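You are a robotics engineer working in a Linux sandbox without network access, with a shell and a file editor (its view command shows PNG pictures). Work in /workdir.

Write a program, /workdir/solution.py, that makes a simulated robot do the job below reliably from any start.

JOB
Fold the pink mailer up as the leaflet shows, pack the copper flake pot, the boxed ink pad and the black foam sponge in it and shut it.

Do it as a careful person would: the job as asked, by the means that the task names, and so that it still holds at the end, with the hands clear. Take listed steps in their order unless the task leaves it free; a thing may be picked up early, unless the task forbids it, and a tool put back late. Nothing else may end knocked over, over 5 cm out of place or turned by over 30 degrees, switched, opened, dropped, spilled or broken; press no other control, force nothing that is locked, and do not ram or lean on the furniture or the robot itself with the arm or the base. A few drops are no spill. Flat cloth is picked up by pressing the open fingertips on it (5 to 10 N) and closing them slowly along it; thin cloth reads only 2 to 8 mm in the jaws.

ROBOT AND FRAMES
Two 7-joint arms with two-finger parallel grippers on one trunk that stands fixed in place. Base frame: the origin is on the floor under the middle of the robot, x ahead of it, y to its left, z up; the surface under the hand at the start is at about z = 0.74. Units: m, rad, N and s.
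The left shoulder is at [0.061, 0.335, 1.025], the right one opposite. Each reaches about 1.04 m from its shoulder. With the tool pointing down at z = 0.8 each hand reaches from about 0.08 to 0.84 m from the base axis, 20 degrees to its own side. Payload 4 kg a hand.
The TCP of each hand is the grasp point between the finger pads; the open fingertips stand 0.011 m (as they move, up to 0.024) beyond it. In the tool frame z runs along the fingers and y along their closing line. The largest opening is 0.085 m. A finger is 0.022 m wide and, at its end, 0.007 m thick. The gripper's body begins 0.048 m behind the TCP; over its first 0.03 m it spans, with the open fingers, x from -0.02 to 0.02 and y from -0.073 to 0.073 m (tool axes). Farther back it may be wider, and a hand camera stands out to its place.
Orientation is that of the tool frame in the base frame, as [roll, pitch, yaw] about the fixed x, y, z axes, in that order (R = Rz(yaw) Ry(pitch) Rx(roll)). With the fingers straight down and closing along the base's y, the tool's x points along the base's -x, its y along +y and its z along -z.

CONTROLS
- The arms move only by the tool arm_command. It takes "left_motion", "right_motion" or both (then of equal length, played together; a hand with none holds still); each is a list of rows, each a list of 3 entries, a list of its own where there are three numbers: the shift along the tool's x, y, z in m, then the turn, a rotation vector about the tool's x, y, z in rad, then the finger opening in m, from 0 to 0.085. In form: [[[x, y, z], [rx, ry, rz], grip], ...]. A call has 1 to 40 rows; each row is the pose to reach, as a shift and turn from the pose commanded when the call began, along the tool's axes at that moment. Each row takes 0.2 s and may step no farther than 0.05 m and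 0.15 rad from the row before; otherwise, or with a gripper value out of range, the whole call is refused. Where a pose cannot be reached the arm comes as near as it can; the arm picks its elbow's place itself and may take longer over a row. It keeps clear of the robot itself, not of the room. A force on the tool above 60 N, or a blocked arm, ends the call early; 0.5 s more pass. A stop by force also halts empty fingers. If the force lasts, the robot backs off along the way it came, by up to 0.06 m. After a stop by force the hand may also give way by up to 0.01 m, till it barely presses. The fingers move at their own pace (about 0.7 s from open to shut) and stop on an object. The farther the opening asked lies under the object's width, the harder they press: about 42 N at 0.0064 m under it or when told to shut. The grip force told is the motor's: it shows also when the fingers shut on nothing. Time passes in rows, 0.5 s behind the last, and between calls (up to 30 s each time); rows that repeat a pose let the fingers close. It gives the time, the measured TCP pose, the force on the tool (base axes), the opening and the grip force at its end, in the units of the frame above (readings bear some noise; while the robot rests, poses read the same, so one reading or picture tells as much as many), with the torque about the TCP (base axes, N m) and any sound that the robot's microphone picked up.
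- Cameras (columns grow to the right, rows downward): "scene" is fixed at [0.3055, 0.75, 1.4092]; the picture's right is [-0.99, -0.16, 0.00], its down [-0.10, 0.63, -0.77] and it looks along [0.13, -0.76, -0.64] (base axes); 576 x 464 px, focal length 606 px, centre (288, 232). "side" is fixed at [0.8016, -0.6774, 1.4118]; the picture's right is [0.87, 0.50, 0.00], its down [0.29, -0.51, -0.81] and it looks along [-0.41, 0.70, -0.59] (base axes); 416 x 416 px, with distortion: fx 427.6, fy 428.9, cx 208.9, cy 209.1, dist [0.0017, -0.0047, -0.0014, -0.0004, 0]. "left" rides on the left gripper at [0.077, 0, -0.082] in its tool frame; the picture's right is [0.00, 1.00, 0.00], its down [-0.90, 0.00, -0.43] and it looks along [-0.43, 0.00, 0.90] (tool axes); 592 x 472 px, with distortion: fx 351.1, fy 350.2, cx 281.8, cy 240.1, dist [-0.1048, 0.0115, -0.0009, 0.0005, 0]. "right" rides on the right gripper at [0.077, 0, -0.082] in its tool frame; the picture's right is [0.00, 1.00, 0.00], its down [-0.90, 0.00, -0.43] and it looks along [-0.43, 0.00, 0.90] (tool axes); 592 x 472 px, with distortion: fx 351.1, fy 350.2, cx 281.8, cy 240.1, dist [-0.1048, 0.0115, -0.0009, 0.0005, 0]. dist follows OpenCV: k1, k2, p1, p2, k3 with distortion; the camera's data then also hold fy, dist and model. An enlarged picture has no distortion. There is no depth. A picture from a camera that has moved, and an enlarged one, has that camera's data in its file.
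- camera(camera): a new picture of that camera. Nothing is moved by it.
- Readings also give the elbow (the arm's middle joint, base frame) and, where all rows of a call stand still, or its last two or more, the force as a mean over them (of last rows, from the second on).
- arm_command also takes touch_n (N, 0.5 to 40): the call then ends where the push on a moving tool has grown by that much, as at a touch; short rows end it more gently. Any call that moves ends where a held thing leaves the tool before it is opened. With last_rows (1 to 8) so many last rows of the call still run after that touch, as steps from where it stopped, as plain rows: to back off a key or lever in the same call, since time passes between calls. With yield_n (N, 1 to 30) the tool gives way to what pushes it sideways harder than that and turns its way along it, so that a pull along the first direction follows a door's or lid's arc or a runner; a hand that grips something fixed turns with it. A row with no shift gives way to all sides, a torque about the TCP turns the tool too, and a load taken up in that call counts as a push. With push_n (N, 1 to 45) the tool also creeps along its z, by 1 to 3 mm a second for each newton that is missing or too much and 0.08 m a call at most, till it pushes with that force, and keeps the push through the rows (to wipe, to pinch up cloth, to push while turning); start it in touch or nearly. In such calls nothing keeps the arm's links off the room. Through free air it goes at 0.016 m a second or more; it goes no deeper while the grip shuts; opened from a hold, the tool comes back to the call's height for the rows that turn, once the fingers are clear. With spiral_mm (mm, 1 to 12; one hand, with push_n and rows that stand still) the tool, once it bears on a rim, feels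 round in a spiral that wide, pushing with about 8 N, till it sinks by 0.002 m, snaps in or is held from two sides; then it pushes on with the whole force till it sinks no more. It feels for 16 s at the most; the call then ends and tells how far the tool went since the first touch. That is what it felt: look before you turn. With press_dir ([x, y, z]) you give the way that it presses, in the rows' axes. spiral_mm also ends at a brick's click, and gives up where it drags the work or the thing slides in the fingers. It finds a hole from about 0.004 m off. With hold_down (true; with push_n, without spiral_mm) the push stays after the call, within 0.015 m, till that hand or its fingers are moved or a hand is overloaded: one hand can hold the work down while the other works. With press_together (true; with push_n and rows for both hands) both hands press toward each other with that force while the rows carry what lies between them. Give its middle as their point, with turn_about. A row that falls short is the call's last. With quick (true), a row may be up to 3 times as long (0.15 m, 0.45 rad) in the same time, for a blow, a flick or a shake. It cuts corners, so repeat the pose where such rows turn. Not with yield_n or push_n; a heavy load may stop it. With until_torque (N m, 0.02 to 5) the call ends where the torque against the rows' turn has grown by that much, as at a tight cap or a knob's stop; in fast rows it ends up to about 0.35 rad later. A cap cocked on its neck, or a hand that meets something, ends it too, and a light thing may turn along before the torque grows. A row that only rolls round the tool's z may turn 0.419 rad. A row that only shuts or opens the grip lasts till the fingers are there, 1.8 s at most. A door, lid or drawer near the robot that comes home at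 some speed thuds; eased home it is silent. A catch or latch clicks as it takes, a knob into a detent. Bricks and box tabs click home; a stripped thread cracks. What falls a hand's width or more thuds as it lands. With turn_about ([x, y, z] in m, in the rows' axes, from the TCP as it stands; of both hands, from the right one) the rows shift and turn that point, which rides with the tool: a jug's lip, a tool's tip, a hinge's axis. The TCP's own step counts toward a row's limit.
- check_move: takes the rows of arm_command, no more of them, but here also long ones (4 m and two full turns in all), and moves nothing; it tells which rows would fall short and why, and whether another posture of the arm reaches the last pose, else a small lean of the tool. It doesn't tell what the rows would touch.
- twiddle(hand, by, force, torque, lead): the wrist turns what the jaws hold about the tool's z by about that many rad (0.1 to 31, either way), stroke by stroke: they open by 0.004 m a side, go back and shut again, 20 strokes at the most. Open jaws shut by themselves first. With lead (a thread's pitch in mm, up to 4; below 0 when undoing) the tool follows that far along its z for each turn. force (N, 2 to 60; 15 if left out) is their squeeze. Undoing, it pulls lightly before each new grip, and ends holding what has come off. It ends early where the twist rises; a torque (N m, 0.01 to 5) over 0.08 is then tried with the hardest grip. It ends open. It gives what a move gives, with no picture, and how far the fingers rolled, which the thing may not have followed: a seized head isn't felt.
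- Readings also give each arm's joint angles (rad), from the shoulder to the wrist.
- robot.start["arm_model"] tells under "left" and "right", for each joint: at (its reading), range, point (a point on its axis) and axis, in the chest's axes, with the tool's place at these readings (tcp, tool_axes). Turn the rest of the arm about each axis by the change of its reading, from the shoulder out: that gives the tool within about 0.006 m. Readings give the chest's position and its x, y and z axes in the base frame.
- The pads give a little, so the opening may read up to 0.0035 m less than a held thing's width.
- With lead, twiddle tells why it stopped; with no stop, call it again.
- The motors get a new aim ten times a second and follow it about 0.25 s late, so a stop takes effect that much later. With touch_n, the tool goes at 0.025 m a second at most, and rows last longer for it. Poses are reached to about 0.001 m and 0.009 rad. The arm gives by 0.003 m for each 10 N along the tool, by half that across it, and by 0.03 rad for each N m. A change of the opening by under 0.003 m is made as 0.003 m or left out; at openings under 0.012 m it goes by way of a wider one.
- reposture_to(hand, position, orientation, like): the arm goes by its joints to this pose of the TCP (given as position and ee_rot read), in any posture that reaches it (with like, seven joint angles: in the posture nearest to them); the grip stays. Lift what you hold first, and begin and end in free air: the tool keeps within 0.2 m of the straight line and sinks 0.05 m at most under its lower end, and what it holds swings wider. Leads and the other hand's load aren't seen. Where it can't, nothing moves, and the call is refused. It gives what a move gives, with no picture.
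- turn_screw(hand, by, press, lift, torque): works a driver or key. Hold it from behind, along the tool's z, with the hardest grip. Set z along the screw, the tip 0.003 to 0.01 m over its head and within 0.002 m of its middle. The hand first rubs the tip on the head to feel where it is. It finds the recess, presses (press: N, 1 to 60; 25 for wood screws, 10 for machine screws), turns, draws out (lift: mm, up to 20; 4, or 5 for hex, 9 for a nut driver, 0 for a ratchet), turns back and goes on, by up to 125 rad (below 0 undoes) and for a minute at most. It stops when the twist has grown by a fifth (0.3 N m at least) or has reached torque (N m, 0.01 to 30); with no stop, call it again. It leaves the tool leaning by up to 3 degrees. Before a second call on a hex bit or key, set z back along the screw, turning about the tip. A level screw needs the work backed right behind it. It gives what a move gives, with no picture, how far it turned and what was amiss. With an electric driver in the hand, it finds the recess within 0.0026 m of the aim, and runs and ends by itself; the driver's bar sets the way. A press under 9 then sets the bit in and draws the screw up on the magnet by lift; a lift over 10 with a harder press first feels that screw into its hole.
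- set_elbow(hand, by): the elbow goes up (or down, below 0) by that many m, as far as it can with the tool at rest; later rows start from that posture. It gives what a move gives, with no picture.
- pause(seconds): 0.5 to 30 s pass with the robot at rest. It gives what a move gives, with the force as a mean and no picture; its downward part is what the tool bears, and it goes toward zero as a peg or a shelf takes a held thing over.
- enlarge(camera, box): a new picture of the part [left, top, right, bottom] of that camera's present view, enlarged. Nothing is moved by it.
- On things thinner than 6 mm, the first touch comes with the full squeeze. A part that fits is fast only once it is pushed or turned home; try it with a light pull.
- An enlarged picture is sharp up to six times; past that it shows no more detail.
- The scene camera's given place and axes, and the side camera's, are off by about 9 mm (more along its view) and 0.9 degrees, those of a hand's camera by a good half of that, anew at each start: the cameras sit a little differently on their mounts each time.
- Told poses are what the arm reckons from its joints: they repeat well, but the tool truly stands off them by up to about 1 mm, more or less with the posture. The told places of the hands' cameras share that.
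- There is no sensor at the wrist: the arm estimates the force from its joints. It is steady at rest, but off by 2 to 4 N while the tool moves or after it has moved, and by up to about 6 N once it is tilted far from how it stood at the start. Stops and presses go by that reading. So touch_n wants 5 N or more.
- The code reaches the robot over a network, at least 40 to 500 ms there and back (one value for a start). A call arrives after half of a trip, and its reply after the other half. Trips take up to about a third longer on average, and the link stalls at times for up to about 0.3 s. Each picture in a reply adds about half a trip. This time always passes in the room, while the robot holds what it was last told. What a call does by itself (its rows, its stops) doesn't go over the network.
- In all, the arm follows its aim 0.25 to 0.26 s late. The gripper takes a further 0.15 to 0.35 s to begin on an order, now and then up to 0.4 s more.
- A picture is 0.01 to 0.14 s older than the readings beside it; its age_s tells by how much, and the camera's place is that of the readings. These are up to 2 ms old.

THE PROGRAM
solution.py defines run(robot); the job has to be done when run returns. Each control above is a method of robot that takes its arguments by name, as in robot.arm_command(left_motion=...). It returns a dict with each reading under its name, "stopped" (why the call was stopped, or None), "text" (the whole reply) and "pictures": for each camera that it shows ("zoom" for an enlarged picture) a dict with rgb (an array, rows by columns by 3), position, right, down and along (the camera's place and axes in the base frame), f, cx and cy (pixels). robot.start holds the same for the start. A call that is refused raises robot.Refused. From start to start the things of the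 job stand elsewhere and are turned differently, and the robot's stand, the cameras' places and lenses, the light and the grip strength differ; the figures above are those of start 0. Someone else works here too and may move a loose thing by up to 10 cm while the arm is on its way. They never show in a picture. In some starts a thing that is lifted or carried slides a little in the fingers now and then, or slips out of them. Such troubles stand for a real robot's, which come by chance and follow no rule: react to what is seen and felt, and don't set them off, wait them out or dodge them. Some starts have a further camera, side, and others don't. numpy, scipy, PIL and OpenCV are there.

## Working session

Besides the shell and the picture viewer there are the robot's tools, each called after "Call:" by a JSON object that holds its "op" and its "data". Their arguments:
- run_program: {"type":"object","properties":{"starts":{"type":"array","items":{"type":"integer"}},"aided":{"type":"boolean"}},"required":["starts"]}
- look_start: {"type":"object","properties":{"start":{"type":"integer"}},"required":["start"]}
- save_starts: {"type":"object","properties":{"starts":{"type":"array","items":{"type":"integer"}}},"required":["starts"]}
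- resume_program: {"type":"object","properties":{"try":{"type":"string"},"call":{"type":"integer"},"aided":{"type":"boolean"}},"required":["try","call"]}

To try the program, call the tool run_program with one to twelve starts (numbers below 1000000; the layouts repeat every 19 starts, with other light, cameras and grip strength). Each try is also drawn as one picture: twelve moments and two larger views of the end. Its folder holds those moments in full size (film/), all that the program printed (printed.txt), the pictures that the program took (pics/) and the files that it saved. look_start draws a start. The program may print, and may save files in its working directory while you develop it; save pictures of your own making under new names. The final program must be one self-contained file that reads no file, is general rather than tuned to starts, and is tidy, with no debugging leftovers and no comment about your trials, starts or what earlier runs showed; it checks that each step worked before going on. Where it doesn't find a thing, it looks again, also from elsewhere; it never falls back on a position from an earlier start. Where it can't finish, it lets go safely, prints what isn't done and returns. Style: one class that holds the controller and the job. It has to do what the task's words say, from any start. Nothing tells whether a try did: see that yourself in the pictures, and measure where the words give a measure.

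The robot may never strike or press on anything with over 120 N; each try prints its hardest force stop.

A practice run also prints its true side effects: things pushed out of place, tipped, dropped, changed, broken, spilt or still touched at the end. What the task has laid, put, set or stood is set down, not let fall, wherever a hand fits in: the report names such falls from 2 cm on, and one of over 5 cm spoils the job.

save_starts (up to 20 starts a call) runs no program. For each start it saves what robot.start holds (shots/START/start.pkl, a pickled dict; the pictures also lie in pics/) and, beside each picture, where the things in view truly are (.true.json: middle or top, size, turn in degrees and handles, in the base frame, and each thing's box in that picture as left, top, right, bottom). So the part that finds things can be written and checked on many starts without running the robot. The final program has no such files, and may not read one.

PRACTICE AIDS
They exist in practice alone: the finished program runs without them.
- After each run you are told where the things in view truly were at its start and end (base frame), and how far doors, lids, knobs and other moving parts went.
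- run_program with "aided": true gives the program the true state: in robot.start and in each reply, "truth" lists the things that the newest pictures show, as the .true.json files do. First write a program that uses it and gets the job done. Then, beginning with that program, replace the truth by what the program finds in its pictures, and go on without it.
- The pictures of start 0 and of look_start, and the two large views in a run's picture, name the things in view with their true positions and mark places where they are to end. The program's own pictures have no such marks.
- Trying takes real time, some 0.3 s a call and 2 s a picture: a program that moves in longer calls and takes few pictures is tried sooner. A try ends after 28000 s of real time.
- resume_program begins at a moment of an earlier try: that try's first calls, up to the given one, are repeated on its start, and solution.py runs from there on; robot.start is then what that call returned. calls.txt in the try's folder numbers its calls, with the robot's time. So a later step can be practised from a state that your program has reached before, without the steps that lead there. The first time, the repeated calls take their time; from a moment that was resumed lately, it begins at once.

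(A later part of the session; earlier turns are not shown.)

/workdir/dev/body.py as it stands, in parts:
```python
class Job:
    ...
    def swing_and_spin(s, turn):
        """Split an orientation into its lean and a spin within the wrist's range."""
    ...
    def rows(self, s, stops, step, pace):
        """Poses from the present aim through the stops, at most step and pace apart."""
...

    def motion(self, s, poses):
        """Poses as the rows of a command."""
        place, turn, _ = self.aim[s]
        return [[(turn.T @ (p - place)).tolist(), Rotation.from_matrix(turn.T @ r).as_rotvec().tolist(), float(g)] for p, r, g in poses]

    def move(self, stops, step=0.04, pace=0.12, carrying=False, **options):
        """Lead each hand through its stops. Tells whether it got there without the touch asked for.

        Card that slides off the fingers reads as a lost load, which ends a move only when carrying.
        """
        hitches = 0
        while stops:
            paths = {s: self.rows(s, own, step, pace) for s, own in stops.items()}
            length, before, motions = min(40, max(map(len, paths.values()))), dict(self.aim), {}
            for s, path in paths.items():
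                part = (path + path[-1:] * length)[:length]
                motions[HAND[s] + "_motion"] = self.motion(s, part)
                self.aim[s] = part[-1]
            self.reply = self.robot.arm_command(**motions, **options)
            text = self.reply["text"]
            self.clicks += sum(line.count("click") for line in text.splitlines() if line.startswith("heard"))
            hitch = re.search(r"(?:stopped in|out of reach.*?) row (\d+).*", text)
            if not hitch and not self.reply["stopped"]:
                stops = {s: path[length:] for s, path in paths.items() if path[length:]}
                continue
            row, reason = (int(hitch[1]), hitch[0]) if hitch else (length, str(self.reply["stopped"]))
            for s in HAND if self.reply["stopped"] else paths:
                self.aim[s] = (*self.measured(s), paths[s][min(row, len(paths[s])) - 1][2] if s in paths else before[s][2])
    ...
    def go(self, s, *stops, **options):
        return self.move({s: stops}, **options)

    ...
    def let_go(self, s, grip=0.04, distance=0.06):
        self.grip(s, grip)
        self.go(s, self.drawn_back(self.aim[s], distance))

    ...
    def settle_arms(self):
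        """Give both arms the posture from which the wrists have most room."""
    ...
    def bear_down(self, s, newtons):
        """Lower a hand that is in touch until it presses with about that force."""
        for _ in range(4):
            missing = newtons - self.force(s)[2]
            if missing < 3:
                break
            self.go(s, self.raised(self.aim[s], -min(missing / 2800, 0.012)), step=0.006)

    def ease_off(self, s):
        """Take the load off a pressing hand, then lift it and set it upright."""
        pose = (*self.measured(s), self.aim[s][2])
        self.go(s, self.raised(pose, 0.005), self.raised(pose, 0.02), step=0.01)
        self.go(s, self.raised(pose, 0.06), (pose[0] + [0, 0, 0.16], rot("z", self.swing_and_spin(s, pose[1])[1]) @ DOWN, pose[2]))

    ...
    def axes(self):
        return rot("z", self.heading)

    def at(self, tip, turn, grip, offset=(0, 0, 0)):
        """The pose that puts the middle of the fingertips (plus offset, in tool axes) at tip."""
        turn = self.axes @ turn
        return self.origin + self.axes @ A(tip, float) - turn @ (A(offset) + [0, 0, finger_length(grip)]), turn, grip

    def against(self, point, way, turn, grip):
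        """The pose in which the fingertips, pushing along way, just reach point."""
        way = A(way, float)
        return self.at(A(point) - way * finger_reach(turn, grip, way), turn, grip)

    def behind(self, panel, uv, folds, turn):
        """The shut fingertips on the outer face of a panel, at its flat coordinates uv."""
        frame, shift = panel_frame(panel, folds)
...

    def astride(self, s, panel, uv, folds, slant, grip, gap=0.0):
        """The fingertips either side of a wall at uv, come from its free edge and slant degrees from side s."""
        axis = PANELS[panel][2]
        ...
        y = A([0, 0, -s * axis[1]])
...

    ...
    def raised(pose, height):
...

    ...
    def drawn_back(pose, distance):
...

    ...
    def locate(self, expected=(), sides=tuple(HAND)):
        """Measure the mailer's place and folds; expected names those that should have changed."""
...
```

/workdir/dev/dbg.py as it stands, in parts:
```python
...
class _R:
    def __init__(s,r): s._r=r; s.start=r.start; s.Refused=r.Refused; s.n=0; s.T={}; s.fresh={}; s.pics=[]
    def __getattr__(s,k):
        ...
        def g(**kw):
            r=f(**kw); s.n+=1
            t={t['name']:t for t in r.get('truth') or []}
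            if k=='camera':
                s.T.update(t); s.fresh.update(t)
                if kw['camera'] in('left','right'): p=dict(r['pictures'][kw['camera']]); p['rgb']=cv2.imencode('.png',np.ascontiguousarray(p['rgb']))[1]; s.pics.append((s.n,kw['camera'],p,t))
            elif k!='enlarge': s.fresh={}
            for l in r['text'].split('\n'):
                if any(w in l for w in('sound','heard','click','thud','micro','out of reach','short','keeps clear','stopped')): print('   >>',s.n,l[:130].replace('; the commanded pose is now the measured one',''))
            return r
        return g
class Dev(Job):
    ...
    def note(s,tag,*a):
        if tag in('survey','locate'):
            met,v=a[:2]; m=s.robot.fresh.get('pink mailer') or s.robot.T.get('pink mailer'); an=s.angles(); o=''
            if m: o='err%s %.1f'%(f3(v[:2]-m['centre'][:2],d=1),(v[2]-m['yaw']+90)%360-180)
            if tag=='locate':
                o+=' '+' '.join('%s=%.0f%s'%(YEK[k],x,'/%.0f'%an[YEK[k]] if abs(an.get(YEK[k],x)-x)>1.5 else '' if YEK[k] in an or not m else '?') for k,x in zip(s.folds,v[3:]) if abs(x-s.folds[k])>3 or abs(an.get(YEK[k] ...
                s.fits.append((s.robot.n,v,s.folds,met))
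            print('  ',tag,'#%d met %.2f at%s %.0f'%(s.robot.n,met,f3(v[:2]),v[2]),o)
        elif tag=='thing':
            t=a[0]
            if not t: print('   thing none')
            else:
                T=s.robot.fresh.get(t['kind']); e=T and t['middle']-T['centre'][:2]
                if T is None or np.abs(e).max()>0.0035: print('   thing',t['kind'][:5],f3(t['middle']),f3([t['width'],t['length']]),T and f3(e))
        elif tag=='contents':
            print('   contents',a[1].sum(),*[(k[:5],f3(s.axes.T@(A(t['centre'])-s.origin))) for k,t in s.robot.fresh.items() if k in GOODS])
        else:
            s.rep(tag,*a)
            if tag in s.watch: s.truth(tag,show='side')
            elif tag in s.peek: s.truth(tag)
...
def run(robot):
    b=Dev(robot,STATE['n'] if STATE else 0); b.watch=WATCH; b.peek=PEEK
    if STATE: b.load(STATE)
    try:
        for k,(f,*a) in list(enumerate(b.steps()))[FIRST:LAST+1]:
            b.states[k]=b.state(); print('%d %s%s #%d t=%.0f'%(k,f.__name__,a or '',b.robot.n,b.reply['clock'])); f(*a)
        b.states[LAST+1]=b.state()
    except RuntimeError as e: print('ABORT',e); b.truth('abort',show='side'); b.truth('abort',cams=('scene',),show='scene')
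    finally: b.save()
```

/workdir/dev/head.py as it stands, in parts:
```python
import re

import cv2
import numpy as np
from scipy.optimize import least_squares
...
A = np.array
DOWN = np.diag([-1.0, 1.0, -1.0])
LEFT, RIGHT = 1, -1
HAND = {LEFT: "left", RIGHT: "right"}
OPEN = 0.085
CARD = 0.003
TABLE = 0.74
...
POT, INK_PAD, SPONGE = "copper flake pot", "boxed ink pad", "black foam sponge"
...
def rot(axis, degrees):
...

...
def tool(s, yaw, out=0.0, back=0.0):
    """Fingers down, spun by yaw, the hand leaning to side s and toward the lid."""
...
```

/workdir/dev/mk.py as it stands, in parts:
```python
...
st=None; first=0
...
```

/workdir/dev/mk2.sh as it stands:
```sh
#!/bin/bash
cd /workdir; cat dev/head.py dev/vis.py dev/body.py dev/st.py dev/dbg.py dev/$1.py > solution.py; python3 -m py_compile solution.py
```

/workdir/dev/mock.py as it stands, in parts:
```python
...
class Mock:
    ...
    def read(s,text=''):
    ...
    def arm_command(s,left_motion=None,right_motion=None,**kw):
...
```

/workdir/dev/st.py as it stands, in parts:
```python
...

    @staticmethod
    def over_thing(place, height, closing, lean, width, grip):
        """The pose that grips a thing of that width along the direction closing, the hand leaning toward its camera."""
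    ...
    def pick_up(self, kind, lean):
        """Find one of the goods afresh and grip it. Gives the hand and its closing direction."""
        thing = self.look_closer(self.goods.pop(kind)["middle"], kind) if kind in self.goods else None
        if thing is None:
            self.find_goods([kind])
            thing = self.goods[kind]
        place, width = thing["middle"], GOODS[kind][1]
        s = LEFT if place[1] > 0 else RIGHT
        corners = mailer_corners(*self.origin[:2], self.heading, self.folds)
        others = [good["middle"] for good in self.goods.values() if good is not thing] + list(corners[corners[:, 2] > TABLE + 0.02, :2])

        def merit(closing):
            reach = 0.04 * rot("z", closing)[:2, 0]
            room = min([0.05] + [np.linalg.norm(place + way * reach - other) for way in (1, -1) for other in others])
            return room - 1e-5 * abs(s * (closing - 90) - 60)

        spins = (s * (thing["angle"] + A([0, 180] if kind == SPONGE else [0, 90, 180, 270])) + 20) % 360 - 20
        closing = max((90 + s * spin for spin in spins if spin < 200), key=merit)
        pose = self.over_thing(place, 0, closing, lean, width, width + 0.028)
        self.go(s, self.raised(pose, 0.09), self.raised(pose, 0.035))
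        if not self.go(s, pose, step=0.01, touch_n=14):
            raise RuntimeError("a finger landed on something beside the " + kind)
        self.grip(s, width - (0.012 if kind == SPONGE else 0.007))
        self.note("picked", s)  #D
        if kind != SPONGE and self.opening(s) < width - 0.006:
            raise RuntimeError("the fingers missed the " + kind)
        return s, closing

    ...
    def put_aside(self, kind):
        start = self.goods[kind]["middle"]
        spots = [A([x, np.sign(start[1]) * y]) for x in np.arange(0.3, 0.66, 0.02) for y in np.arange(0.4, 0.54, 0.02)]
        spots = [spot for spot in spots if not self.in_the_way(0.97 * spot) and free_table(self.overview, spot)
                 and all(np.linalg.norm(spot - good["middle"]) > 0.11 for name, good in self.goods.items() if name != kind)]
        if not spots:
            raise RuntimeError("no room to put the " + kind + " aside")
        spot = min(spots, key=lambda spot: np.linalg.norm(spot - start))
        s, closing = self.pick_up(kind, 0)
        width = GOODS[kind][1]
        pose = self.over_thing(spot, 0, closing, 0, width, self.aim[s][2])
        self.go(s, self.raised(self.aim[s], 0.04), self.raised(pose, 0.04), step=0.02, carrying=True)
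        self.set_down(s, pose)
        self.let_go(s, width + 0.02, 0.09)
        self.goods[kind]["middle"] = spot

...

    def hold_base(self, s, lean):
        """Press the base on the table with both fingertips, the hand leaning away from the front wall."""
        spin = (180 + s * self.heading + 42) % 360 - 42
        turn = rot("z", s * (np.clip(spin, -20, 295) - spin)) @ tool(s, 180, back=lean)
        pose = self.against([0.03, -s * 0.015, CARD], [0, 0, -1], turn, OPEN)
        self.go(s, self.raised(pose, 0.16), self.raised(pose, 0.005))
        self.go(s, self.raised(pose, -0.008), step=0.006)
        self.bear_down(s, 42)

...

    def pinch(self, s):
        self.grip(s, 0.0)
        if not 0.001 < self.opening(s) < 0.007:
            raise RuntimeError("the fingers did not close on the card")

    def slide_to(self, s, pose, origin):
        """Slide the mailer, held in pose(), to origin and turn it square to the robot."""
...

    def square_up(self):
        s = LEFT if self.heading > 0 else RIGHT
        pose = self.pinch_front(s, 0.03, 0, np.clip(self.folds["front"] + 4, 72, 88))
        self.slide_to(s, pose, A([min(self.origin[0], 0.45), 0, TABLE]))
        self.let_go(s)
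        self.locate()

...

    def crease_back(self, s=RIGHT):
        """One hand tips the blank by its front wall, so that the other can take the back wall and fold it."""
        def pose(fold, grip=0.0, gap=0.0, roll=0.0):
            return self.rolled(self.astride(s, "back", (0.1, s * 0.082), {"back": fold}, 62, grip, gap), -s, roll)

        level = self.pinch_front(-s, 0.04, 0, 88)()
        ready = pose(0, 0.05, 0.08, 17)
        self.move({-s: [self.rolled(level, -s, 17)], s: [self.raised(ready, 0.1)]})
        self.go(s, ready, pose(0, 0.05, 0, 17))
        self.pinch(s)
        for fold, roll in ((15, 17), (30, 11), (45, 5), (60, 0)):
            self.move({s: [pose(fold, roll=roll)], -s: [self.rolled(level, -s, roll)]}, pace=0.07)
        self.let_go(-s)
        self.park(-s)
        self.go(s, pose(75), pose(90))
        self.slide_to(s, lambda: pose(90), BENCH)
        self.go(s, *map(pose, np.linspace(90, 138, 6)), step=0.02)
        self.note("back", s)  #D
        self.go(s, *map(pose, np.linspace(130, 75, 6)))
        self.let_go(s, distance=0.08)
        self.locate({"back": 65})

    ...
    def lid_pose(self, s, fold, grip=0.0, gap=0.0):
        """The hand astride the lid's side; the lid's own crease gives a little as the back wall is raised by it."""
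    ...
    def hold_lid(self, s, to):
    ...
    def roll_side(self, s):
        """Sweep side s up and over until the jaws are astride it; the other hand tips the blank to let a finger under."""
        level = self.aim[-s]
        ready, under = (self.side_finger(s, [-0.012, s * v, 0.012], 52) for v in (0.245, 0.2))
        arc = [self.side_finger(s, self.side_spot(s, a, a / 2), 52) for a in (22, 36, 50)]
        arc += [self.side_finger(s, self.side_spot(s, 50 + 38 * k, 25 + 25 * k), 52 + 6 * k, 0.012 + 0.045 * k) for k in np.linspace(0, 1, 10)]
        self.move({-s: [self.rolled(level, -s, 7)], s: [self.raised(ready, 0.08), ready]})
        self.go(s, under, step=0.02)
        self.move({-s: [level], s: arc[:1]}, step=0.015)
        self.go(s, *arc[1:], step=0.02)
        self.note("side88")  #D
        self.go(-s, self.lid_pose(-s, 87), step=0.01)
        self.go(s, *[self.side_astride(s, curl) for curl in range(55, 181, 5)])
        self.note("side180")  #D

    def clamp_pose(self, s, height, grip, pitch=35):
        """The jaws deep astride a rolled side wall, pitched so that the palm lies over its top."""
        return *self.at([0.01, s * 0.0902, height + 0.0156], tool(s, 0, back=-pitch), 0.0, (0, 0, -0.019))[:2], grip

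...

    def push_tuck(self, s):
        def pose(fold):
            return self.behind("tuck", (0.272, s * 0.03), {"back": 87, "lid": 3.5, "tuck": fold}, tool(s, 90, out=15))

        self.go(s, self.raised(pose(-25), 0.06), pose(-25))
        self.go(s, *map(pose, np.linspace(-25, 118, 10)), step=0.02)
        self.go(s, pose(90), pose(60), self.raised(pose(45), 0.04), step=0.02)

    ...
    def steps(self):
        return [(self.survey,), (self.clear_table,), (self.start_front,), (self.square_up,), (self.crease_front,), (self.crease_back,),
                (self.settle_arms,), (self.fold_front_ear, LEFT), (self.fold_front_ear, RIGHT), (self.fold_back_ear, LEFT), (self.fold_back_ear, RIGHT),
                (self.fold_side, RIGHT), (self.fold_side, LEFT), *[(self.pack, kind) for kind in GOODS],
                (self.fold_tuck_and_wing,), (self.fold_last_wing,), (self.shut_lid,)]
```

View /workdir/tmp/p.jpg

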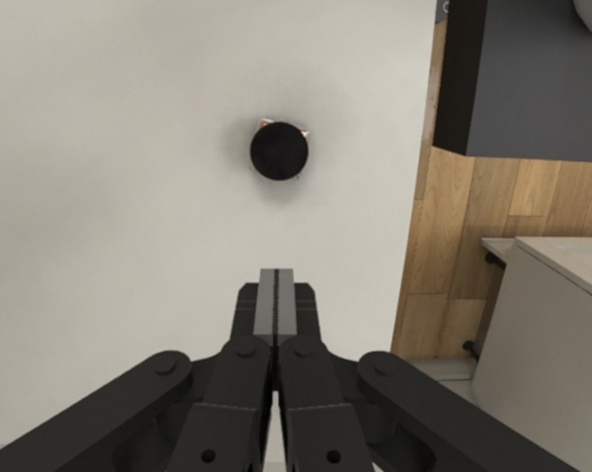

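```bash
cd /workdir && cp dev/st.py dev/st_051.py && cp dev/body.py dev/body_051.py && python3 - <<'E'
p='dev/body.py'; t=open(p).read()
def rep(a,b):
    global t
    assert t.count(a)==1,a
    t=t.replace(a,b)
rep('''            length, before, motions = min(40, max(map(len, paths.values()))), dict(self.aim), {}
            for s, path in paths.items():
                part = (path + path[-1:] * length)[:length]
                motions[HAND[s] + "_motion"] = self.motion(s, part)
                self.aim[s] = part[-1]
            self.reply = self.robot.arm_command(**motions, **options)
''','''            length, before = min(40, max(map(len, paths.values()))), dict(self.aim)
            parts = {s: (path + path[-1:] * length)[:length] for s, path in paths.items()}
            self.reply = self.robot.arm_command(**self.motions(parts), **options)
            self.aim.update({s: part[-1] for s, part in parts.items()})
''')
rep('''    def motion(self, s, poses):
        """Poses as the rows of a command."""
        place, turn, _ = self.aim[s]
        return [[(turn.T @ (p - place)).tolist(), Rotation.from_matrix(turn.T @ r).as_rotvec().tolist(), float(g)] for p, r, g in poses]
''','''    def motions(self, paths):
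        """Each hand's poses as the rows of a command."""
        def row(aim, place, turn, grip):
            return [(aim[1].T @ (place - aim[0])).tolist(), Rotation.from_matrix(aim[1].T @ turn).as_rotvec().tolist(), float(grip)]

        return {HAND[s] + "_motion": [row(self.aim[s], *pose) for pose in path] for s, path in paths.items()}

    def reaches(self, stops):
        """Whether the hands could go through their stops, one hand after the other."""
        paths = {s: self.rows(s, own, 0.25, 0.7) for s, own in stops.items()}
        length, waited = sum(map(len, paths.values())), 0
        for s, path in paths.items():
            paths[s] = ([self.aim[s]] * waited + path + path[-1:] * length)[:length]
            waited += len(path)
        try:
            return "short" not in self.robot.check_move(**self.motions(paths))["text"]
        except self.robot.Refused:
            return False
''')
open(p,'w').write(t)

p='dev/st.py'; t=open(p).read()
a=t.index('    def hold_base'); b=t.index('    def pinch(self')
t=t[:a]+'''    def on_base(self, s, v, lean):
        """Both fingertips on the base, the hand leaning away from the front wall."""
        spin = (180 + s * self.heading + 42) % 360 - 42
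        turn = rot("z", s * (np.clip(spin, -20, 295) - spin)) @ tool(s, 180, back=lean)
        return self.against([0.03, v, CARD], [0, 0, -1], turn, OPEN)

    def hold_base(self, s, pose):
        self.go(s, self.raised(pose, 0.16), self.raised(pose, 0.005))
        self.go(s, self.raised(pose, -0.008), step=0.006)
        self.bear_down(s, 42)

    def front_finger(self, s, lean, tilt=0.0):
        """The shut fingers' back toward the front wall, in the spin that suits this wrist."""
        return rot("y", lean) @ tool(s, 90 if 0 <= (90 + s * self.heading) % 360 < 200 else 270, out=tilt)

    def at_front_edge(self, s, v, angle, radius, height=-0.0015):
        a = np.radians(angle)
        return self.at([-0.0632 - radius * np.cos(a), v, height + radius * np.sin(a)], self.front_finger(s, 3), 0.0)

    def lift_front_edge(self, s, v):
        """Push on the front wall's cut edge and lift it by friction, so that a finger can get under."""
        tip = partial(self.at_front_edge, s, v)
        self.go(s, tip(0, 0.07, 0.12), tip(0, 0.07, 0.006))
        self.go(s, tip(0, 0.07), tip(0, 0.048), step=0.004)
        self.note("preload", s)  #D
        self.go(s, *[tip(a, 0.048) for a in range(5, 56, 10)], step=0.004)
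        self.go(s, tip(55, 0.07), tip(40, 0.1), step=0.02)

    def front_sweep(self, s, v, tilt, to):
        """The way in behind the front wall, and the arc that pushes it round."""
        turn, start = self.front_finger(s, -25, tilt), self.folds["front"]
        arc = [self.behind("front", (-0.107, v), {"front": a}, turn) for a in np.linspace(max(20, start - 25), to, 10)]
        if start < 45:
            way_in = [self.against([u, v, z], [0, 0, -1], turn, 0.0) for u, z in ((-0.135, 0.04), (-0.133, 0.0005), (-0.112, 0.0005))]
        else:
            way_in = [(arc[0][0] + self.axes @ [-0.02, 0, z], *arc[0][1:]) for z in (0.05, 0.01)]
        return [self.raised(way_in[0], 0.06), *way_in], arc

    def plan_front(self, lean, to):
        """Which hand pushes the front wall, where along it and how tilted, and the pose of the hand that holds the base."""
        first = RIGHT if (self.origin + self.axes @ [0.3, 0, 0])[1] > 0 else LEFT
        for tilt, side, s in product((0, 20, -20, 35, -35), (1, -1), (first, -first)):
            v, hold = side * s * 0.035, self.on_base(-s, side * s * 0.015, lean)
            way_in, arc = self.front_sweep(s, v, tilt, to)
            lift = [self.at_front_edge(s, v, 0, 0.07, height) for height in (0.12, 0)] * (self.folds["front"] < 6)
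            if self.reaches({-s: [self.raised(hold, 0.16), self.raised(hold, -0.015)], s: lift + way_in + arc[::3]}):
                self.note("plan", s, v, tilt)  #D
                return s, v, tilt, hold
        raise RuntimeError("the front wall is out of reach")

    def push_front(self, lean, to):
        s, v, tilt, hold = self.plan_front(lean, to)
        self.hold_base(-s, hold)
        if self.folds["front"] < 6:
            self.lift_front_edge(s, v)
            self.locate({"front": 12}, [s])
            if self.folds["front"] < 4.5:
                raise RuntimeError("the front wall's edge did not lift")
        way_in, arc = self.front_sweep(s, v, tilt, to)
        self.go(s, *way_in[:2])
        self.go(s, *way_in[2:], *arc, step=0.015)
        self.note("pushed", s)  #D
        self.go(s, *arc[-2:0:-1], self.raised(arc[1], 0.06), step=0.02)
        self.ease_off(-s)

    def raise_front(self):
        self.push_front(16, 125)
        self.locate({"front": 68})
        return self.folds["front"] > 50

    def front_grip(self, s, v, slant, fold, grip=0.0, gap=0.0):
        return self.astride(s, "front", (-0.085, s * v), {"front": fold}, slant, grip, gap)

    def pinch_front(self, s, v, slant, fold):
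        """Take the front wall by its faces, as a handle; that stands it up and draws the base along."""
        pose = partial(self.front_grip, s, v, slant, fold)
        self.origin = self.origin - 0.045 * (np.cos(np.radians(self.folds["front"])) - np.cos(np.radians(fold))) * self.axes[:, 0]
        self.go(s, self.raised(pose(0.05, 0.05), 0.06), pose(0.05, 0.05), pose(0.05))
        self.pinch(s)
        return pose

'''+t[b:]
a=t.index('    def square_up'); b=t.index('    def crease_back')
t=t[:a]+'''    def plan_handle(self, fold):
        """A hand, a place on the front wall and a slant in which it can take the wall and turn the mailer square."""
        first = LEFT if self.heading > 0 else RIGHT
        for slant, s in product((0, 20, -20), (first, -first)):
            v = 0.03 if slant >= 0 else -0.03
            ready = self.front_grip(s, v, slant, fold, 0.05, 0.05)
            if s * self.heading > -100 and self.reaches({s: [self.raised(ready, 0.06), ready, self.front_grip(s, v, slant, fold)]}):
                self.note("plan", s, v, slant)  #D
                return s, v, slant
        raise RuntimeError("the front wall is out of reach")

    def square_up(self):
        fold = np.clip(self.folds["front"] + 4, 72, 88)
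        s, v, slant = self.plan_handle(fold)
        self.slide_to(s, self.pinch_front(s, v, slant, fold), A([min(self.origin[0], 0.45), 0, TABLE]))
        self.let_go(s)
        self.locate()
        return abs(self.heading) < 8 and abs(self.origin[1]) < 0.03

    def crease_front(self):
        self.push_front(30, 170)
        self.locate({"front": 85, ("front ear", LEFT): -36, ("front ear", RIGHT): -36})
        return self.folds["front"] > 77

'''+t[b:]
a=t.index('    def clamp_pose'); b=t.index('    def push_tuck')
t=t[:a]+'''    def clamp_pose(self, s, height, grip=0.0075):
        """The jaws deep astride a rolled side wall, pitched so that the palm lies over its top."""
        return *self.at([0.015, s * 0.0902, height], tool(s, 0, back=-35), 0.0)[:2], grip

    def press_tabs(self, s):
        """With the wall pinched lightly, the palm presses its tabs down into their slots."""
        for height in (0.005, 0.0, -0.005):
            if not self.clicks:
                self.go(s, self.clamp_pose(s, height), step=0.004)
                self.note("seat", s)  #D
        self.go(s, self.clamp_pose(s, 0.016), step=0.01)

    def prop_front(self, s):
        """Push the front wall upright, so that the corner of its ear no longer holds up the side wall's top."""
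        def pose(fold):
            return self.behind("front", (-0.108, -s * 0.012), {"front": fold}, tool(s, 0, out=52, back=-10))

        ready = self.drawn_back(pose(65), 0.08)
        self.go(s, self.raised(ready, 0.08), ready, pose(65))
        self.go(s, pose(96), step=0.008)
        self.go(s, pose(70), self.drawn_back(pose(65), 0.15))

    def fold_side(self, s):
        self.hold_lid(-s, 72)
        self.clicks = 0
        self.roll_side(s)
        self.move({s: [self.clamp_pose(s, 0.019, 0.04)], -s: [self.lid_pose(-s, 89)]}, step=0.01)
        self.note("deep", s)  #D
        self.go(s, *[self.clamp_pose(s, 0.021)] * 4)
        self.note("deep", s)  #D
        self.press_tabs(s)
        self.let_go(-s, distance=0.09)
        if not self.clicks:
            self.prop_front(-s)
            self.press_tabs(s)
        self.let_go(s, 0.03, 0.08)
        self.locate({"front": 88, "back": 88, ("outer", s): 90, ("top", s): 80, ("inner", s): 100})
        return self.clicks > 0 and self.folds["top", s] + self.folds["inner", s] > 165

'''+t[b:]
rep('for curl in range(55, 181, 5)]','for curl in range(55, 151, 5)]')
rep('''        spins = (s * (thing["angle"] + A([0, 180] if kind == SPONGE else [0, 90, 180, 270])) + 20) % 360 - 20
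        closing = max((90 + s * spin for spin in spins if spin < 200), key=merit)
        pose = self.over_thing(place, 0, closing, lean, width, width + 0.028)
''','''        spins = (s * (thing["angle"] + A([0, 180] if kind == SPONGE else [0, 90, 180, 270])) + 20) % 360 - 20
        for closing in sorted((90 + s * spin for spin in spins if spin < 295), key=merit, reverse=True):
            pose = self.over_thing(place, 0, closing, lean, width, width + 0.028)
            if self.reaches({s: [self.raised(pose, 0.09), pose]}):
                break
        else:
            raise RuntimeError("the " + kind + " is out of reach")
''')
rep('''for x in np.arange(0.3, 0.66, 0.02)''','''for x in np.arange(0.36, 0.66, 0.02)''')
rep('(self.start_front,)','(self.raise_front,)')
open(p,'w').write(t)
p='dev/head.py'; t=open(p).read()
rep('import re\n','import re\nfrom functools import partial\nfrom itertools import product\n')
open(p,'w').write(t)
p='dev/dbg.py'; t=open(p).read()
rep("        elif tag=='contents':","        elif tag=='plan': print('   plan #%d'%s.robot.n,*a)\n        elif tag=='contents':")
rep("            for l in r['text'].split('\\n'):\n","            for l in r['text'].split('\\n')*(k!='check_move' or s.loud):\n")
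rep("s.pics=[]","s.pics=[]; s.loud=False")
rep("l[:130].replace(","l[:330 if 'lies on' in l else 130].replace(")
rep("b.reply['clock'])); f(*a)","b.reply['clock']))\n            if f(*a) not in(None,True): raise RuntimeError('check failed')")
open(p,'w').write(t)
E
cat > dev/x5.py <<'E'
def run(robot):
    b=Dev(robot); b.note=lambda *a:None; b.settle_arms()
    L=[(.384,-.021,-20),(.463,.064,5),(.55,0,-11),(.559,.118,32),(.545,-.068,-15),(.49,.059,24),(.542,-.06,42),(.531,0,-159),(.569,-.043,50),(.35,-.038,8),(.533,.044,-13),(.442,-.047,32),(.566,.035,61),(.426,.098,-33),(.541,.041,-20),(.572,-.017,59),(.542,.072,60),
       (.57,0,0),(.62,0,10),(.33,0,0),(.36,0,120),(.5,0,140),(.57,0,180),(.45,0,180),(.36,0,-90),(.57,.1,-90),(.36,.1,-40),(.36,-.1,60)]
    def t(f,*a):
        n=b.robot.n
        try: r=f(*a)[:3]
        except RuntimeError: r='NONE'
        return r,b.robot.n-n
    for x,y,h in L:
        b.origin=A([x,y,TABLE]); b.heading=h; b.folds['front']=0; o=[t(b.plan_front,16,125)]; b.folds['front']=64; o+=[t(b.plan_handle,72)]; print(x,y,h,*o)
    b.heading=0; b.folds['front']=66
    for x in (.33,.345,.36,.38,.45): b.origin=A([x,0,TABLE]); print('crease',x,t(b.plan_front,30,170))
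E
python3 dev/mk.py x=x5
```

```text
(no output)
```

Call:
{"op": "run_program", "data": {"starts": [8], "aided": true}}

```text
start 8: the program ran to its end; ended at 90 s after 206 calls; force stops 0; side effects: none; picture: runs/052_start8/film.png
truly, at the start (base frame, m): pink mailer middle [0.376, 0.015, 0.741], turned -89.0 degrees; copper flake pot middle [0.301, 0.36, 0.756], turned 168.0 degrees; pink mailer inside top [0.38, 0.015, 0.743], turned -89.0 degrees; boxed ink pad middle [0.312, -0.302, 0.751], turned -135.0 degrees; black foam sponge middle [0.442, -0.252, 0.749]; pink mailer right inner wall middle [0.381, -0.179, 0.741], turned to 0.0 degrees (shut 90.0, open 0.0); pink mailer right back ear middle [0.466, -0.098, 0.741], turned to 0.0 degrees (shut 90.0, open 0.0); pink mailer right wall top middle [0.38, -0.145, 0.741], turned to 0.0 degrees (shut 90.0, open 0.0); pink mailer right lid wing middle [0.554, -0.086, 0.741], turned to 0.0 degrees (shut 90.0, open 0.0); pink mailer right outer wall middle [0.379, -0.11, 0.741], turned to -0.0 degrees (shut 90.0, open 0.0); pink mailer left back ear middle [0.46, 0.132, 0.741], turned to 0.0 degrees (shut 90.0, open 0.0); pink mailer left wall top middle [0.372, 0.175, 0.741], turned to 0.0 degrees (shut 90.0, open 0.0); pink mailer left outer wall middle [0.373, 0.14, 0.741], turned to -0.0 degrees (shut 90.0, open 0.0); pink mailer left inner wall middle [0.371, 0.209, 0.741], turned to 0.0 degrees (shut 90.0, open 0.0); pink mailer right front ear middle [0.292, -0.102, 0.741], turned to -0.0 degrees (shut 90.0, open 0.0); pink mailer left lid wing middle [0.548, 0.125, 0.741], turned to 0.0 degrees (shut 90.0, open 0.0)
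truly, at the end (base frame, m): pink mailer middle [0.376, 0.015, 0.741], turned -89.0 degrees; copper flake pot middle [0.301, 0.36, 0.756], turned 168.0 degrees; pink mailer inside top [0.38, 0.015, 0.743], turned -89.0 degrees; boxed ink pad middle [0.312, -0.302, 0.751], turned -135.0 degrees; black foam sponge middle [0.442, -0.252, 0.749]; pink mailer left inner wall middle [0.371, 0.209, 0.741], turned to 0.0 degrees (shut 90.0, open 0.0); pink mailer right inner wall middle [0.381, -0.179, 0.741], turned to 0.0 degrees (shut 90.0, open 0.0); pink mailer left wall top middle [0.372, 0.175, 0.741], turned to 0.0 degrees (shut 90.0, open 0.0); pink mailer right wall top middle [0.38, -0.145, 0.741], turned to 0.0 degrees (shut 90.0, open 0.0); pink mailer left outer wall middle [0.373, 0.14, 0.741], turned to -0.0 degrees (shut 90.0, open 0.0); pink mailer left back ear middle [0.46, 0.132, 0.741], turned to 0.0 degrees (shut 90.0, open 0.0); pink mailer right outer wall middle [0.379, -0.11, 0.741], turned to -0.0 degrees (shut 90.0, open 0.0); pink mailer right back ear middle [0.466, -0.098, 0.741], turned to 0.0 degrees (shut 90.0, open 0.0); pink mailer left front ear middle [0.287, 0.128, 0.741], turned to -0.0 degrees (shut 90.0, open 0.0); pink mailer left lid wing middle [0.548, 0.125, 0.741], turned to 0.0 degrees (shut 90.0, open 0.0); pink mailer right front ear middle [0.292, -0.102, 0.741], turned to -0.0 degrees (shut 90.0, open 0.0)
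truly, parts that move: pink mailer right inner wall turns from 90 (shut) to 0 (open) degrees: 0 at the start, 0 to 0 on the way, 0 at the end; pink mailer right back ear turns from 90 (shut) to 0 (open) degrees: 0 at the start, 0 to 0 on the way, 0 at the end; pink mailer right wall top turns from 90 (shut) to 0 (open) degrees: 0 at the start, 0 to 0 on the way, 0 at the end; pink mailer right lid wing turns from 90 (shut) to 0 (open) degrees: 0 at the start, 0 to 0 on the way, 0 at the end; pink mailer right outer wall turns from 90 (shut) to 0 (open) degrees: -0 at the start, -0 to -0 on the way, -0 at the end; pink mailer left back ear turns from 90 (shut) to 0 (open) degrees: 0 at the start, 0 to 0 on the way, 0 at the end; pink mailer left wall top turns from 90 (shut) to 0 (open) degrees: 0 at the start, 0 to 0 on the way, 0 at the end; pink mailer left outer wall turns from 90 (shut) to 0 (open) degrees: -0 at the start, -0 to -0 on the way, -0 at the end
0.384 -0.021 -20 ((1, 0.035, 0), 1) ((-1, 0.03, 0), 1)
0.463 0.064 5 ((-1, -0.035, 0), 1) ((1, 0.03, 0), 1)
0.55 0 -11 ((1, 0.035, 0), 1) ((-1, 0.03, 0), 1)
0.559 0.118 32 ((-1, -0.035, 0), 1) ((1, 0.03, 0), 1)
0.545 -0.068 -15 ((1, 0.035, 0), 1) ((-1, 0.03, 0), 1)
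0.49 0.059 24 ((-1, -0.035, 0), 1) ((1, 0.03, 0), 1)
0.542 -0.06 42 ((-1, -0.035, 0), 1) ((1, 0.03, 0), 1)
0.531 0 -159 ((1, 0.035, -20), 9) ('NONE', 3)
0.569 -0.043 50 ((-1, -0.035, 0), 1) ((1, 0.03, 0), 1)
0.35 -0.038 8 ((-1, -0.035, -35), 17) ((1, 0.03, 0), 1)
0.533 0.044 -13 ((1, 0.035, 0), 1) ((-1, 0.03, 0), 1)
0.442 -0.047 32 ((-1, -0.035, 20), 5) ((1, 0.03, 0), 1)
0.566 0.035 61 ((-1, -0.035, 0), 1) ((1, 0.03, 0), 1)
0.426 0.098 -33 ((1, 0.035, 35), 13) ((-1, 0.03, 0), 1)
0.541 0.041 -20 ((1, 0.035, 0), 1) ((-1, 0.03, 0), 1)
0.572 -0.017 59 ((-1, -0.035, 0), 1) ((1, 0.03, 0), 1)
0.542 0.072 60 ((-1, -0.035, 0), 1) ((1, 0.03, 0), 1)
0.57 0 0 ('NONE', 20) ((-1, 0.03, 0), 1)
0.62 0 10 ('NONE', 20) ((1, 0.03, 0), 1)
0.33 0 0 ('NONE', 20) ((-1, 0.03, 0), 1)
0.36 0 120 ((-1, -0.035, 0), 1) ((1, 0.03, 0), 1)
0.5 0 140 ((-1, -0.035, 0), 1) ('NONE', 3)
0.57 0 180 ('NONE', 20) ('NONE', 3)
0.45 0 180 ((-1, 0.035, 0), 3) ('NONE', 3)
0.36 0 -90 ((1, 0.035, 0), 1) ((-1, 0.03, 0), 1)
0.57 0.1 -90 ((1, 0.035, 0), 1) ((1, 0.03, 0), 2)
0.36 0.1 -40 ((1, 0.035, 35), 13) ((-1, 0.03, 0), 1)
0.36 -0.1 60 ((-1, -0.035, 20), 5) ((1, 0.03, 0), 1)
crease 0.33 ((1, 0.035, 0), 1)
crease 0.345 ((1, 0.035, 0), 1)
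crease 0.36 ((1, 0.035, 0), 1)
crease 0.38 ((1, 0.035, 0), 1)
crease 0.45 ((1, 0.035, 0), 1)
```

```bash
cd /workdir && python3 - <<'E'
def rep(a,b):
    global t
    assert t.count(a)==1,a
    t=t.replace(a,b)
p='dev/body.py'; t=open(p).read()
rep('''self.raised(pose, 0.06), (pose[0] + [0, 0, 0.16], rot("z", self.swing_and_spin(s, pose[1])[1]) @ DOWN, pose[2]))''','''self.raised(pose, 0.04), self.upright_over(s, pose, 0.14))''')
rep('''    @staticmethod
    def drawn_back(''','''    def upright_over(self, s, pose, height):
        return pose[0] + [0, 0, height], rot("z", self.swing_and_spin(s, pose[1])[1]) @ DOWN, pose[2]

    @staticmethod
    def drawn_back(''')
open(p,'w').write(t)
p='dev/st.py'; t=open(p).read()
rep('''        self.go(s, self.raised(pose, 0.16), self.raised(pose, 0.005))
''','''        self.go(s, self.upright_over(s, pose, 0.14), self.raised(pose, 0.04), self.raised(pose, 0.005))
''')
rep('''{-s: [self.raised(hold, 0.16), self.raised(hold, -0.015)], s: lift''','''{-s: [self.upright_over(-s, hold, 0.14), self.raised(hold, 0.04), hold], s: lift''')
rep('''return [self.raised(way_in[0], 0.06), *way_in], arc''','''return [self.upright_over(s, way_in[0], 0.08), *way_in], arc''')
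rep('''        for tilt, side, s in product((0, 20, -20, 35, -35), (1, -1), (first, -first)):
            v, hold = side * s * 0.035, self.on_base(-s, side * s * 0.015, lean)
''','''        for less, tilt, side, s in product((0, 7), (0, 20, -20, 35, -35), (1, -1), (first, -first)):
            v, hold = side * s * 0.035, self.on_base(-s, side * s * 0.015, lean - less)
''')
rep('''        fold = np.clip(self.folds["front"] + 4, 72, 88)
        s, v, slant = self.plan_handle(fold)
        self.slide_to(s, self.pinch_front(s, v, slant, fold),''','''        self.slide_to(s, self.pinch_front(s, v, slant, 88),''')
rep('''    def square_up(self):
''','''    def square_up(self):
        s, v, slant = self.plan_handle()
''')
rep('def plan_handle(self, fold):','def plan_handle(self):')
rep('''            ready = self.front_grip(s, v, slant, fold, 0.05, 0.05)
            if s * self.heading > -100 and self.reaches({s: [self.raised(ready, 0.06), ready, self.front_grip(s, v, slant, fold)]}):''','''            pose = self.front_grip(s, v, slant, 88)
            if s * self.heading > -100 and self.reaches({s: [self.raised(pose, 0.1), pose]}):''')
rep('''self.go(s, self.raised(pose(0.05, 0.05), 0.06), pose(0.05, 0.05), pose(0.05))''','''self.go(s, self.raised(pose(0.05, 0.05), 0.04), pose(0.05, 0.05), pose(0.05))''')
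open(p,'w').write(t)
E
sed -i 's/o+=\[t(b.plan_handle,72)\]/o+=[t(b.plan_handle)]/' dev/x5.py
python3 dev/mk.py from=048_start8:11 peek=side180,deep,seat,picked watch=set,wing,lid75,home
```

```text
resume 048_start8 call 188
```

Call:
{"op": "resume_program", "data": {"try": "048_start8", "call": 188, "aided": true}}

```text
start 8: the program ran to its end; ended at 551 s after 54 calls; force stops 0; side effects: none; picture: runs/053_start8/film.png
truly, at the start (base frame, m): pink mailer middle [0.376, 0.015, 0.741], turned -89.0 degrees; copper flake pot middle [0.301, 0.36, 0.756], turned 168.0 degrees; pink mailer inside top [0.38, 0.015, 0.743], turned -89.0 degrees; boxed ink pad middle [0.312, -0.302, 0.751], turned -135.0 degrees; black foam sponge middle [0.442, -0.252, 0.749]; pink mailer right inner wall middle [0.381, -0.179, 0.741], turned to 0.0 degrees (shut 90.0, open 0.0); pink mailer right back ear middle [0.466, -0.098, 0.741], turned to 0.0 degrees (shut 90.0, open 0.0); pink mailer right wall top middle [0.38, -0.145, 0.741], turned to 0.0 degrees (shut 90.0, open 0.0); pink mailer right lid wing middle [0.554, -0.086, 0.741], turned to 0.0 degrees (shut 90.0, open 0.0); pink mailer right outer wall middle [0.379, -0.11, 0.741], turned to -0.0 degrees (shut 90.0, open 0.0); pink mailer left back ear middle [0.46, 0.132, 0.741], turned to 0.0 degrees (shut 90.0, open 0.0); pink mailer left wall top middle [0.372, 0.175, 0.741], turned to 0.0 degrees (shut 90.0, open 0.0); pink mailer left outer wall middle [0.373, 0.14, 0.741], turned to -0.0 degrees (shut 90.0, open 0.0); pink mailer left inner wall middle [0.371, 0.209, 0.741], turned to 0.0 degrees (shut 90.0, open 0.0); pink mailer right front ear middle [0.292, -0.102, 0.741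], turned to -0.0 degrees (shut 90.0, open 0.0); pink mailer left lid wing middle [0.548, 0.125, 0.741], turned to 0.0 degrees (shut 90.0, open 0.0)
truly, at the end (base frame, m): pink mailer middle [0.495, -0.001, 0.741], turned -90.0 degrees; copper flake pot middle [0.3, 0.459, 0.756], turned 168.0 degrees; pink mailer inside top [0.499, -0.001, 0.743], turned -90.0 degrees; boxed ink pad middle [0.32, -0.4, 0.751], turned -135.0 degrees; black foam sponge middle [0.44, -0.441, 0.749]; pink mailer right lid wing middle [0.549, -0.107, 0.86], turned to -0.6 degrees (shut 90.0, open 0.0); pink mailer left lid wing middle [0.549, 0.104, 0.86], turned to -0.8 degrees (shut 90.0, open 0.0); pink mailer left inner wall middle [0.494, 0.193, 0.743], turned to 1.2 degrees (shut 90.0, open 0.0); pink mailer left wall top middle [0.495, 0.158, 0.742], turned to 1.1 degrees (shut 90.0, open 0.0); pink mailer right wall top middle [0.496, -0.092, 0.804], turned to 90.5 degrees (shut 90.0, open 0.0); pink mailer right front ear middle [0.464, -0.092, 0.772], turned to 89.5 degrees (shut 90.0, open 0.0); pink mailer right outer wall middle [0.496, -0.095, 0.773], turned to 89.6 degrees (shut 90.0, open 0.0); pink mailer left front ear middle [0.463, 0.089, 0.772], turned to 89.4 degrees (shut 90.0, open 0.0); pink mailer left outer wall middle [0.495, 0.124, 0.742], turned to 0.3 degrees (shut 90.0, open 0.0); pink mailer right inner wall middle [0.496, -0.088, 0.773], turned to 88.8 degrees (shut 90.0, open 0.0); pink mailer right back ear middle [0.527, -0.091, 0.771], turned to 89.5 degrees (shut 90.0, open 0.0)
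truly, parts that move: pink mailer right inner wall turns from 90 (shut) to 0 (open) degrees: 0 at the start, 0 to 110.7 on the way, 88.8 at the end; pink mailer right back ear turns from 90 (shut) to 0 (open) degrees: 0 at the start, 0 to 107.1 on the way, 89.5 at the end; pink mailer right wall top turns from 90 (shut) to 0 (open) degrees: 0 at the start, 0 to 91.7 on the way, 90.5 at the end; pink mailer right lid wing turns from 90 (shut) to 0 (open) degrees: 0 at the start, -0.6 to 0 on the way, -0.6 at the end; pink mailer right outer wall turns from 90 (shut) to 0 (open) degrees: -0 at the start, -0 to 92.8 on the way, 89.6 at the end; pink mailer left back ear turns from 90 (shut) to 0 (open) degrees: 0 at the start, 0 to 88.7 on the way, 88.6 at the end; pink mailer left wall top turns from 90 (shut) to 0 (open) degrees: 0 at the start, 0 to 1.7 on the way, 1.1 at the end; pink mailer left outer wall turns from 90 (shut) to 0 (open) degrees: -0 at the start, -0 to 4 on the way, 0.3 at the end
11 fold_side[-1] #188 t=461
   side88 #196 l[98 72 139] e[-0 0 0] F[0 1 4] g2.9 r[-12 -86 72] e[0 -1 0] F[1 -1 4] g57.6
   side180 #198 l[59 72 145] e[-0 0 0] F[0 -0 2] g2.9 r[-11 -81 36] e[1 -0 2] F[-2 1 4] g28.3
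  #200 side180 B=86 F=82 Rbe=90 Rfe=89 Ri=68 Ro=88 Rt=78 lid=4 ('[-2 0 1]', 0, 0)
   deep #201 r[14 -90 21] e[-0 0 0] F[-2 2 2] g40.3
  #203 deep B=90 F=82 Rbe=90 Rfe=89 Ri=85 Ro=89 Rt=76 lid=3 ('[4 -2 2]', 2, 0)
   deep #204 r[14 -91 21] e[-0 -1 -0] F[-3 1 0] g9.6
  #206 deep B=91 F=82 Rbe=90 Rfe=90 Ri=111 Ro=90 Rt=69 lid=2 ('[5 -1 2]', 1, 0)
   seat #207 r[17 -90 15] e[2 -0 10] F[-5 -1 20] g9.6
  #209 seat B=91 F=83 Rbe=90 Rfe=90 Ri=108 Ro=90 Rt=73 lid=2 ('[5 -1 2]', 1, 0)
   seat #210 r[17 -90 14] e[2 0 14] F[-6 -2 27] g10.1
  #212 seat B=91 F=87 Rbe=90 Rfe=90 Ri=99 Ro=90 Rt=81 lid=2 ('[5 0 2]', 1, 0)
   seat #213 r[17 -90 13] e[2 0 18] F[-8 -4 36] g10.1
  #215 seat B=91 F=88 Rbe=90 Rfe=90 Ri=91 Ro=90 Rt=89 lid=2 ('[6 0 2]', 1, 0)
   seat #222 r[15 -90 13] e[0 0 8] F[-3 -3 17] g9.6
  #224 seat B=91 F=90 Lfe=90 Rbe=90 Rfe=90 Ri=91 Ro=90 Rt=90 ('[5 -1 1]', 0, 0)
   seat #225 r[15 -90 13] e[0 0 13] F[-6 -5 28] g9.6
  #227 seat B=91 F=90 Lfe=90 Rbe=90 Rfe=90 Ri=91 Ro=90 Rt=90 ('[5 -1 1]', 0, 0)
   seat #228 r[15 -90 12] e[0 0 17] F[-6 -5 35] g9.6
  #230 seat B=91 F=90 Lfe=90 Rbe=90 Rfe=90 Ri=89 Ro=90 Rt=91 ('[5 0 1]', 0, 0)
   locate #236 met 0.96 at[494 -1] 0 err[-0.6 0.3] 0.2 F=93? B=91? Lfe=94/89 Rfe=94/90 Ro=89 Rt=80/90 Ri=100/89
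ABORT check failed
  #240 abort Lfe=89 Rbe=90 Rfe=90 Ri=89 Ro=90 Rt=90 ('[1 -0 1]', 0, 0)
  #242 abort Lfe=89 Rbe=90 Rfe=90 Ri=89 Ro=90 Rt=90 ('[1 -0 1]', 0, 0)
```

```bash
cd /workdir
python3 - <<'E'
def rep(a,b):
    global t
    assert t.count(a)==1,a
    t=t.replace(a,b)
p='dev/st.py'; t=open(p).read()
rep('''        for height in (0.005, 0.0, -0.005):
            if not self.clicks:
                self.go(s, self.clamp_pose(s, height), step=0.004)
                self.note("seat", s)  #D
''','''        self.go(s, *[self.clamp_pose(s, -0.005)] * 3, step=0.003)
        self.note("seat", s)  #D
''')
rep('''        self.move({s: [self.clamp_pose(s, 0.019, 0.04)], -s: [self.lid_pose(-s, 89)]}, step=0.01)
        self.note("deep", s)  #D
        self.go(s, *[self.clamp_pose(s, 0.021)] * 4)
''','''        self.go(s, self.clamp_pose(s, 0.019, 0.04), *[self.clamp_pose(s, 0.021)] * 5, step=0.01)
''')
rep('''("top", s): 80, ("inner", s): 100})
        return self.clicks > 0 and self.folds''','''("top", s): 88, ("inner", s): 92})
        return self.folds''')
open(p,'w').write(t)
p='dev/dbg.py'; t=open(p).read()
rep("not in(None,True): raise","is not None and not r_: raise") if False else None
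open(p,'w').write(t)
E
python3 dev/mk.py from=048_start8:11 peek=deep,seat,picked watch=set,wing,lid75,home
```

```text
resume 048_start8 call 188
```

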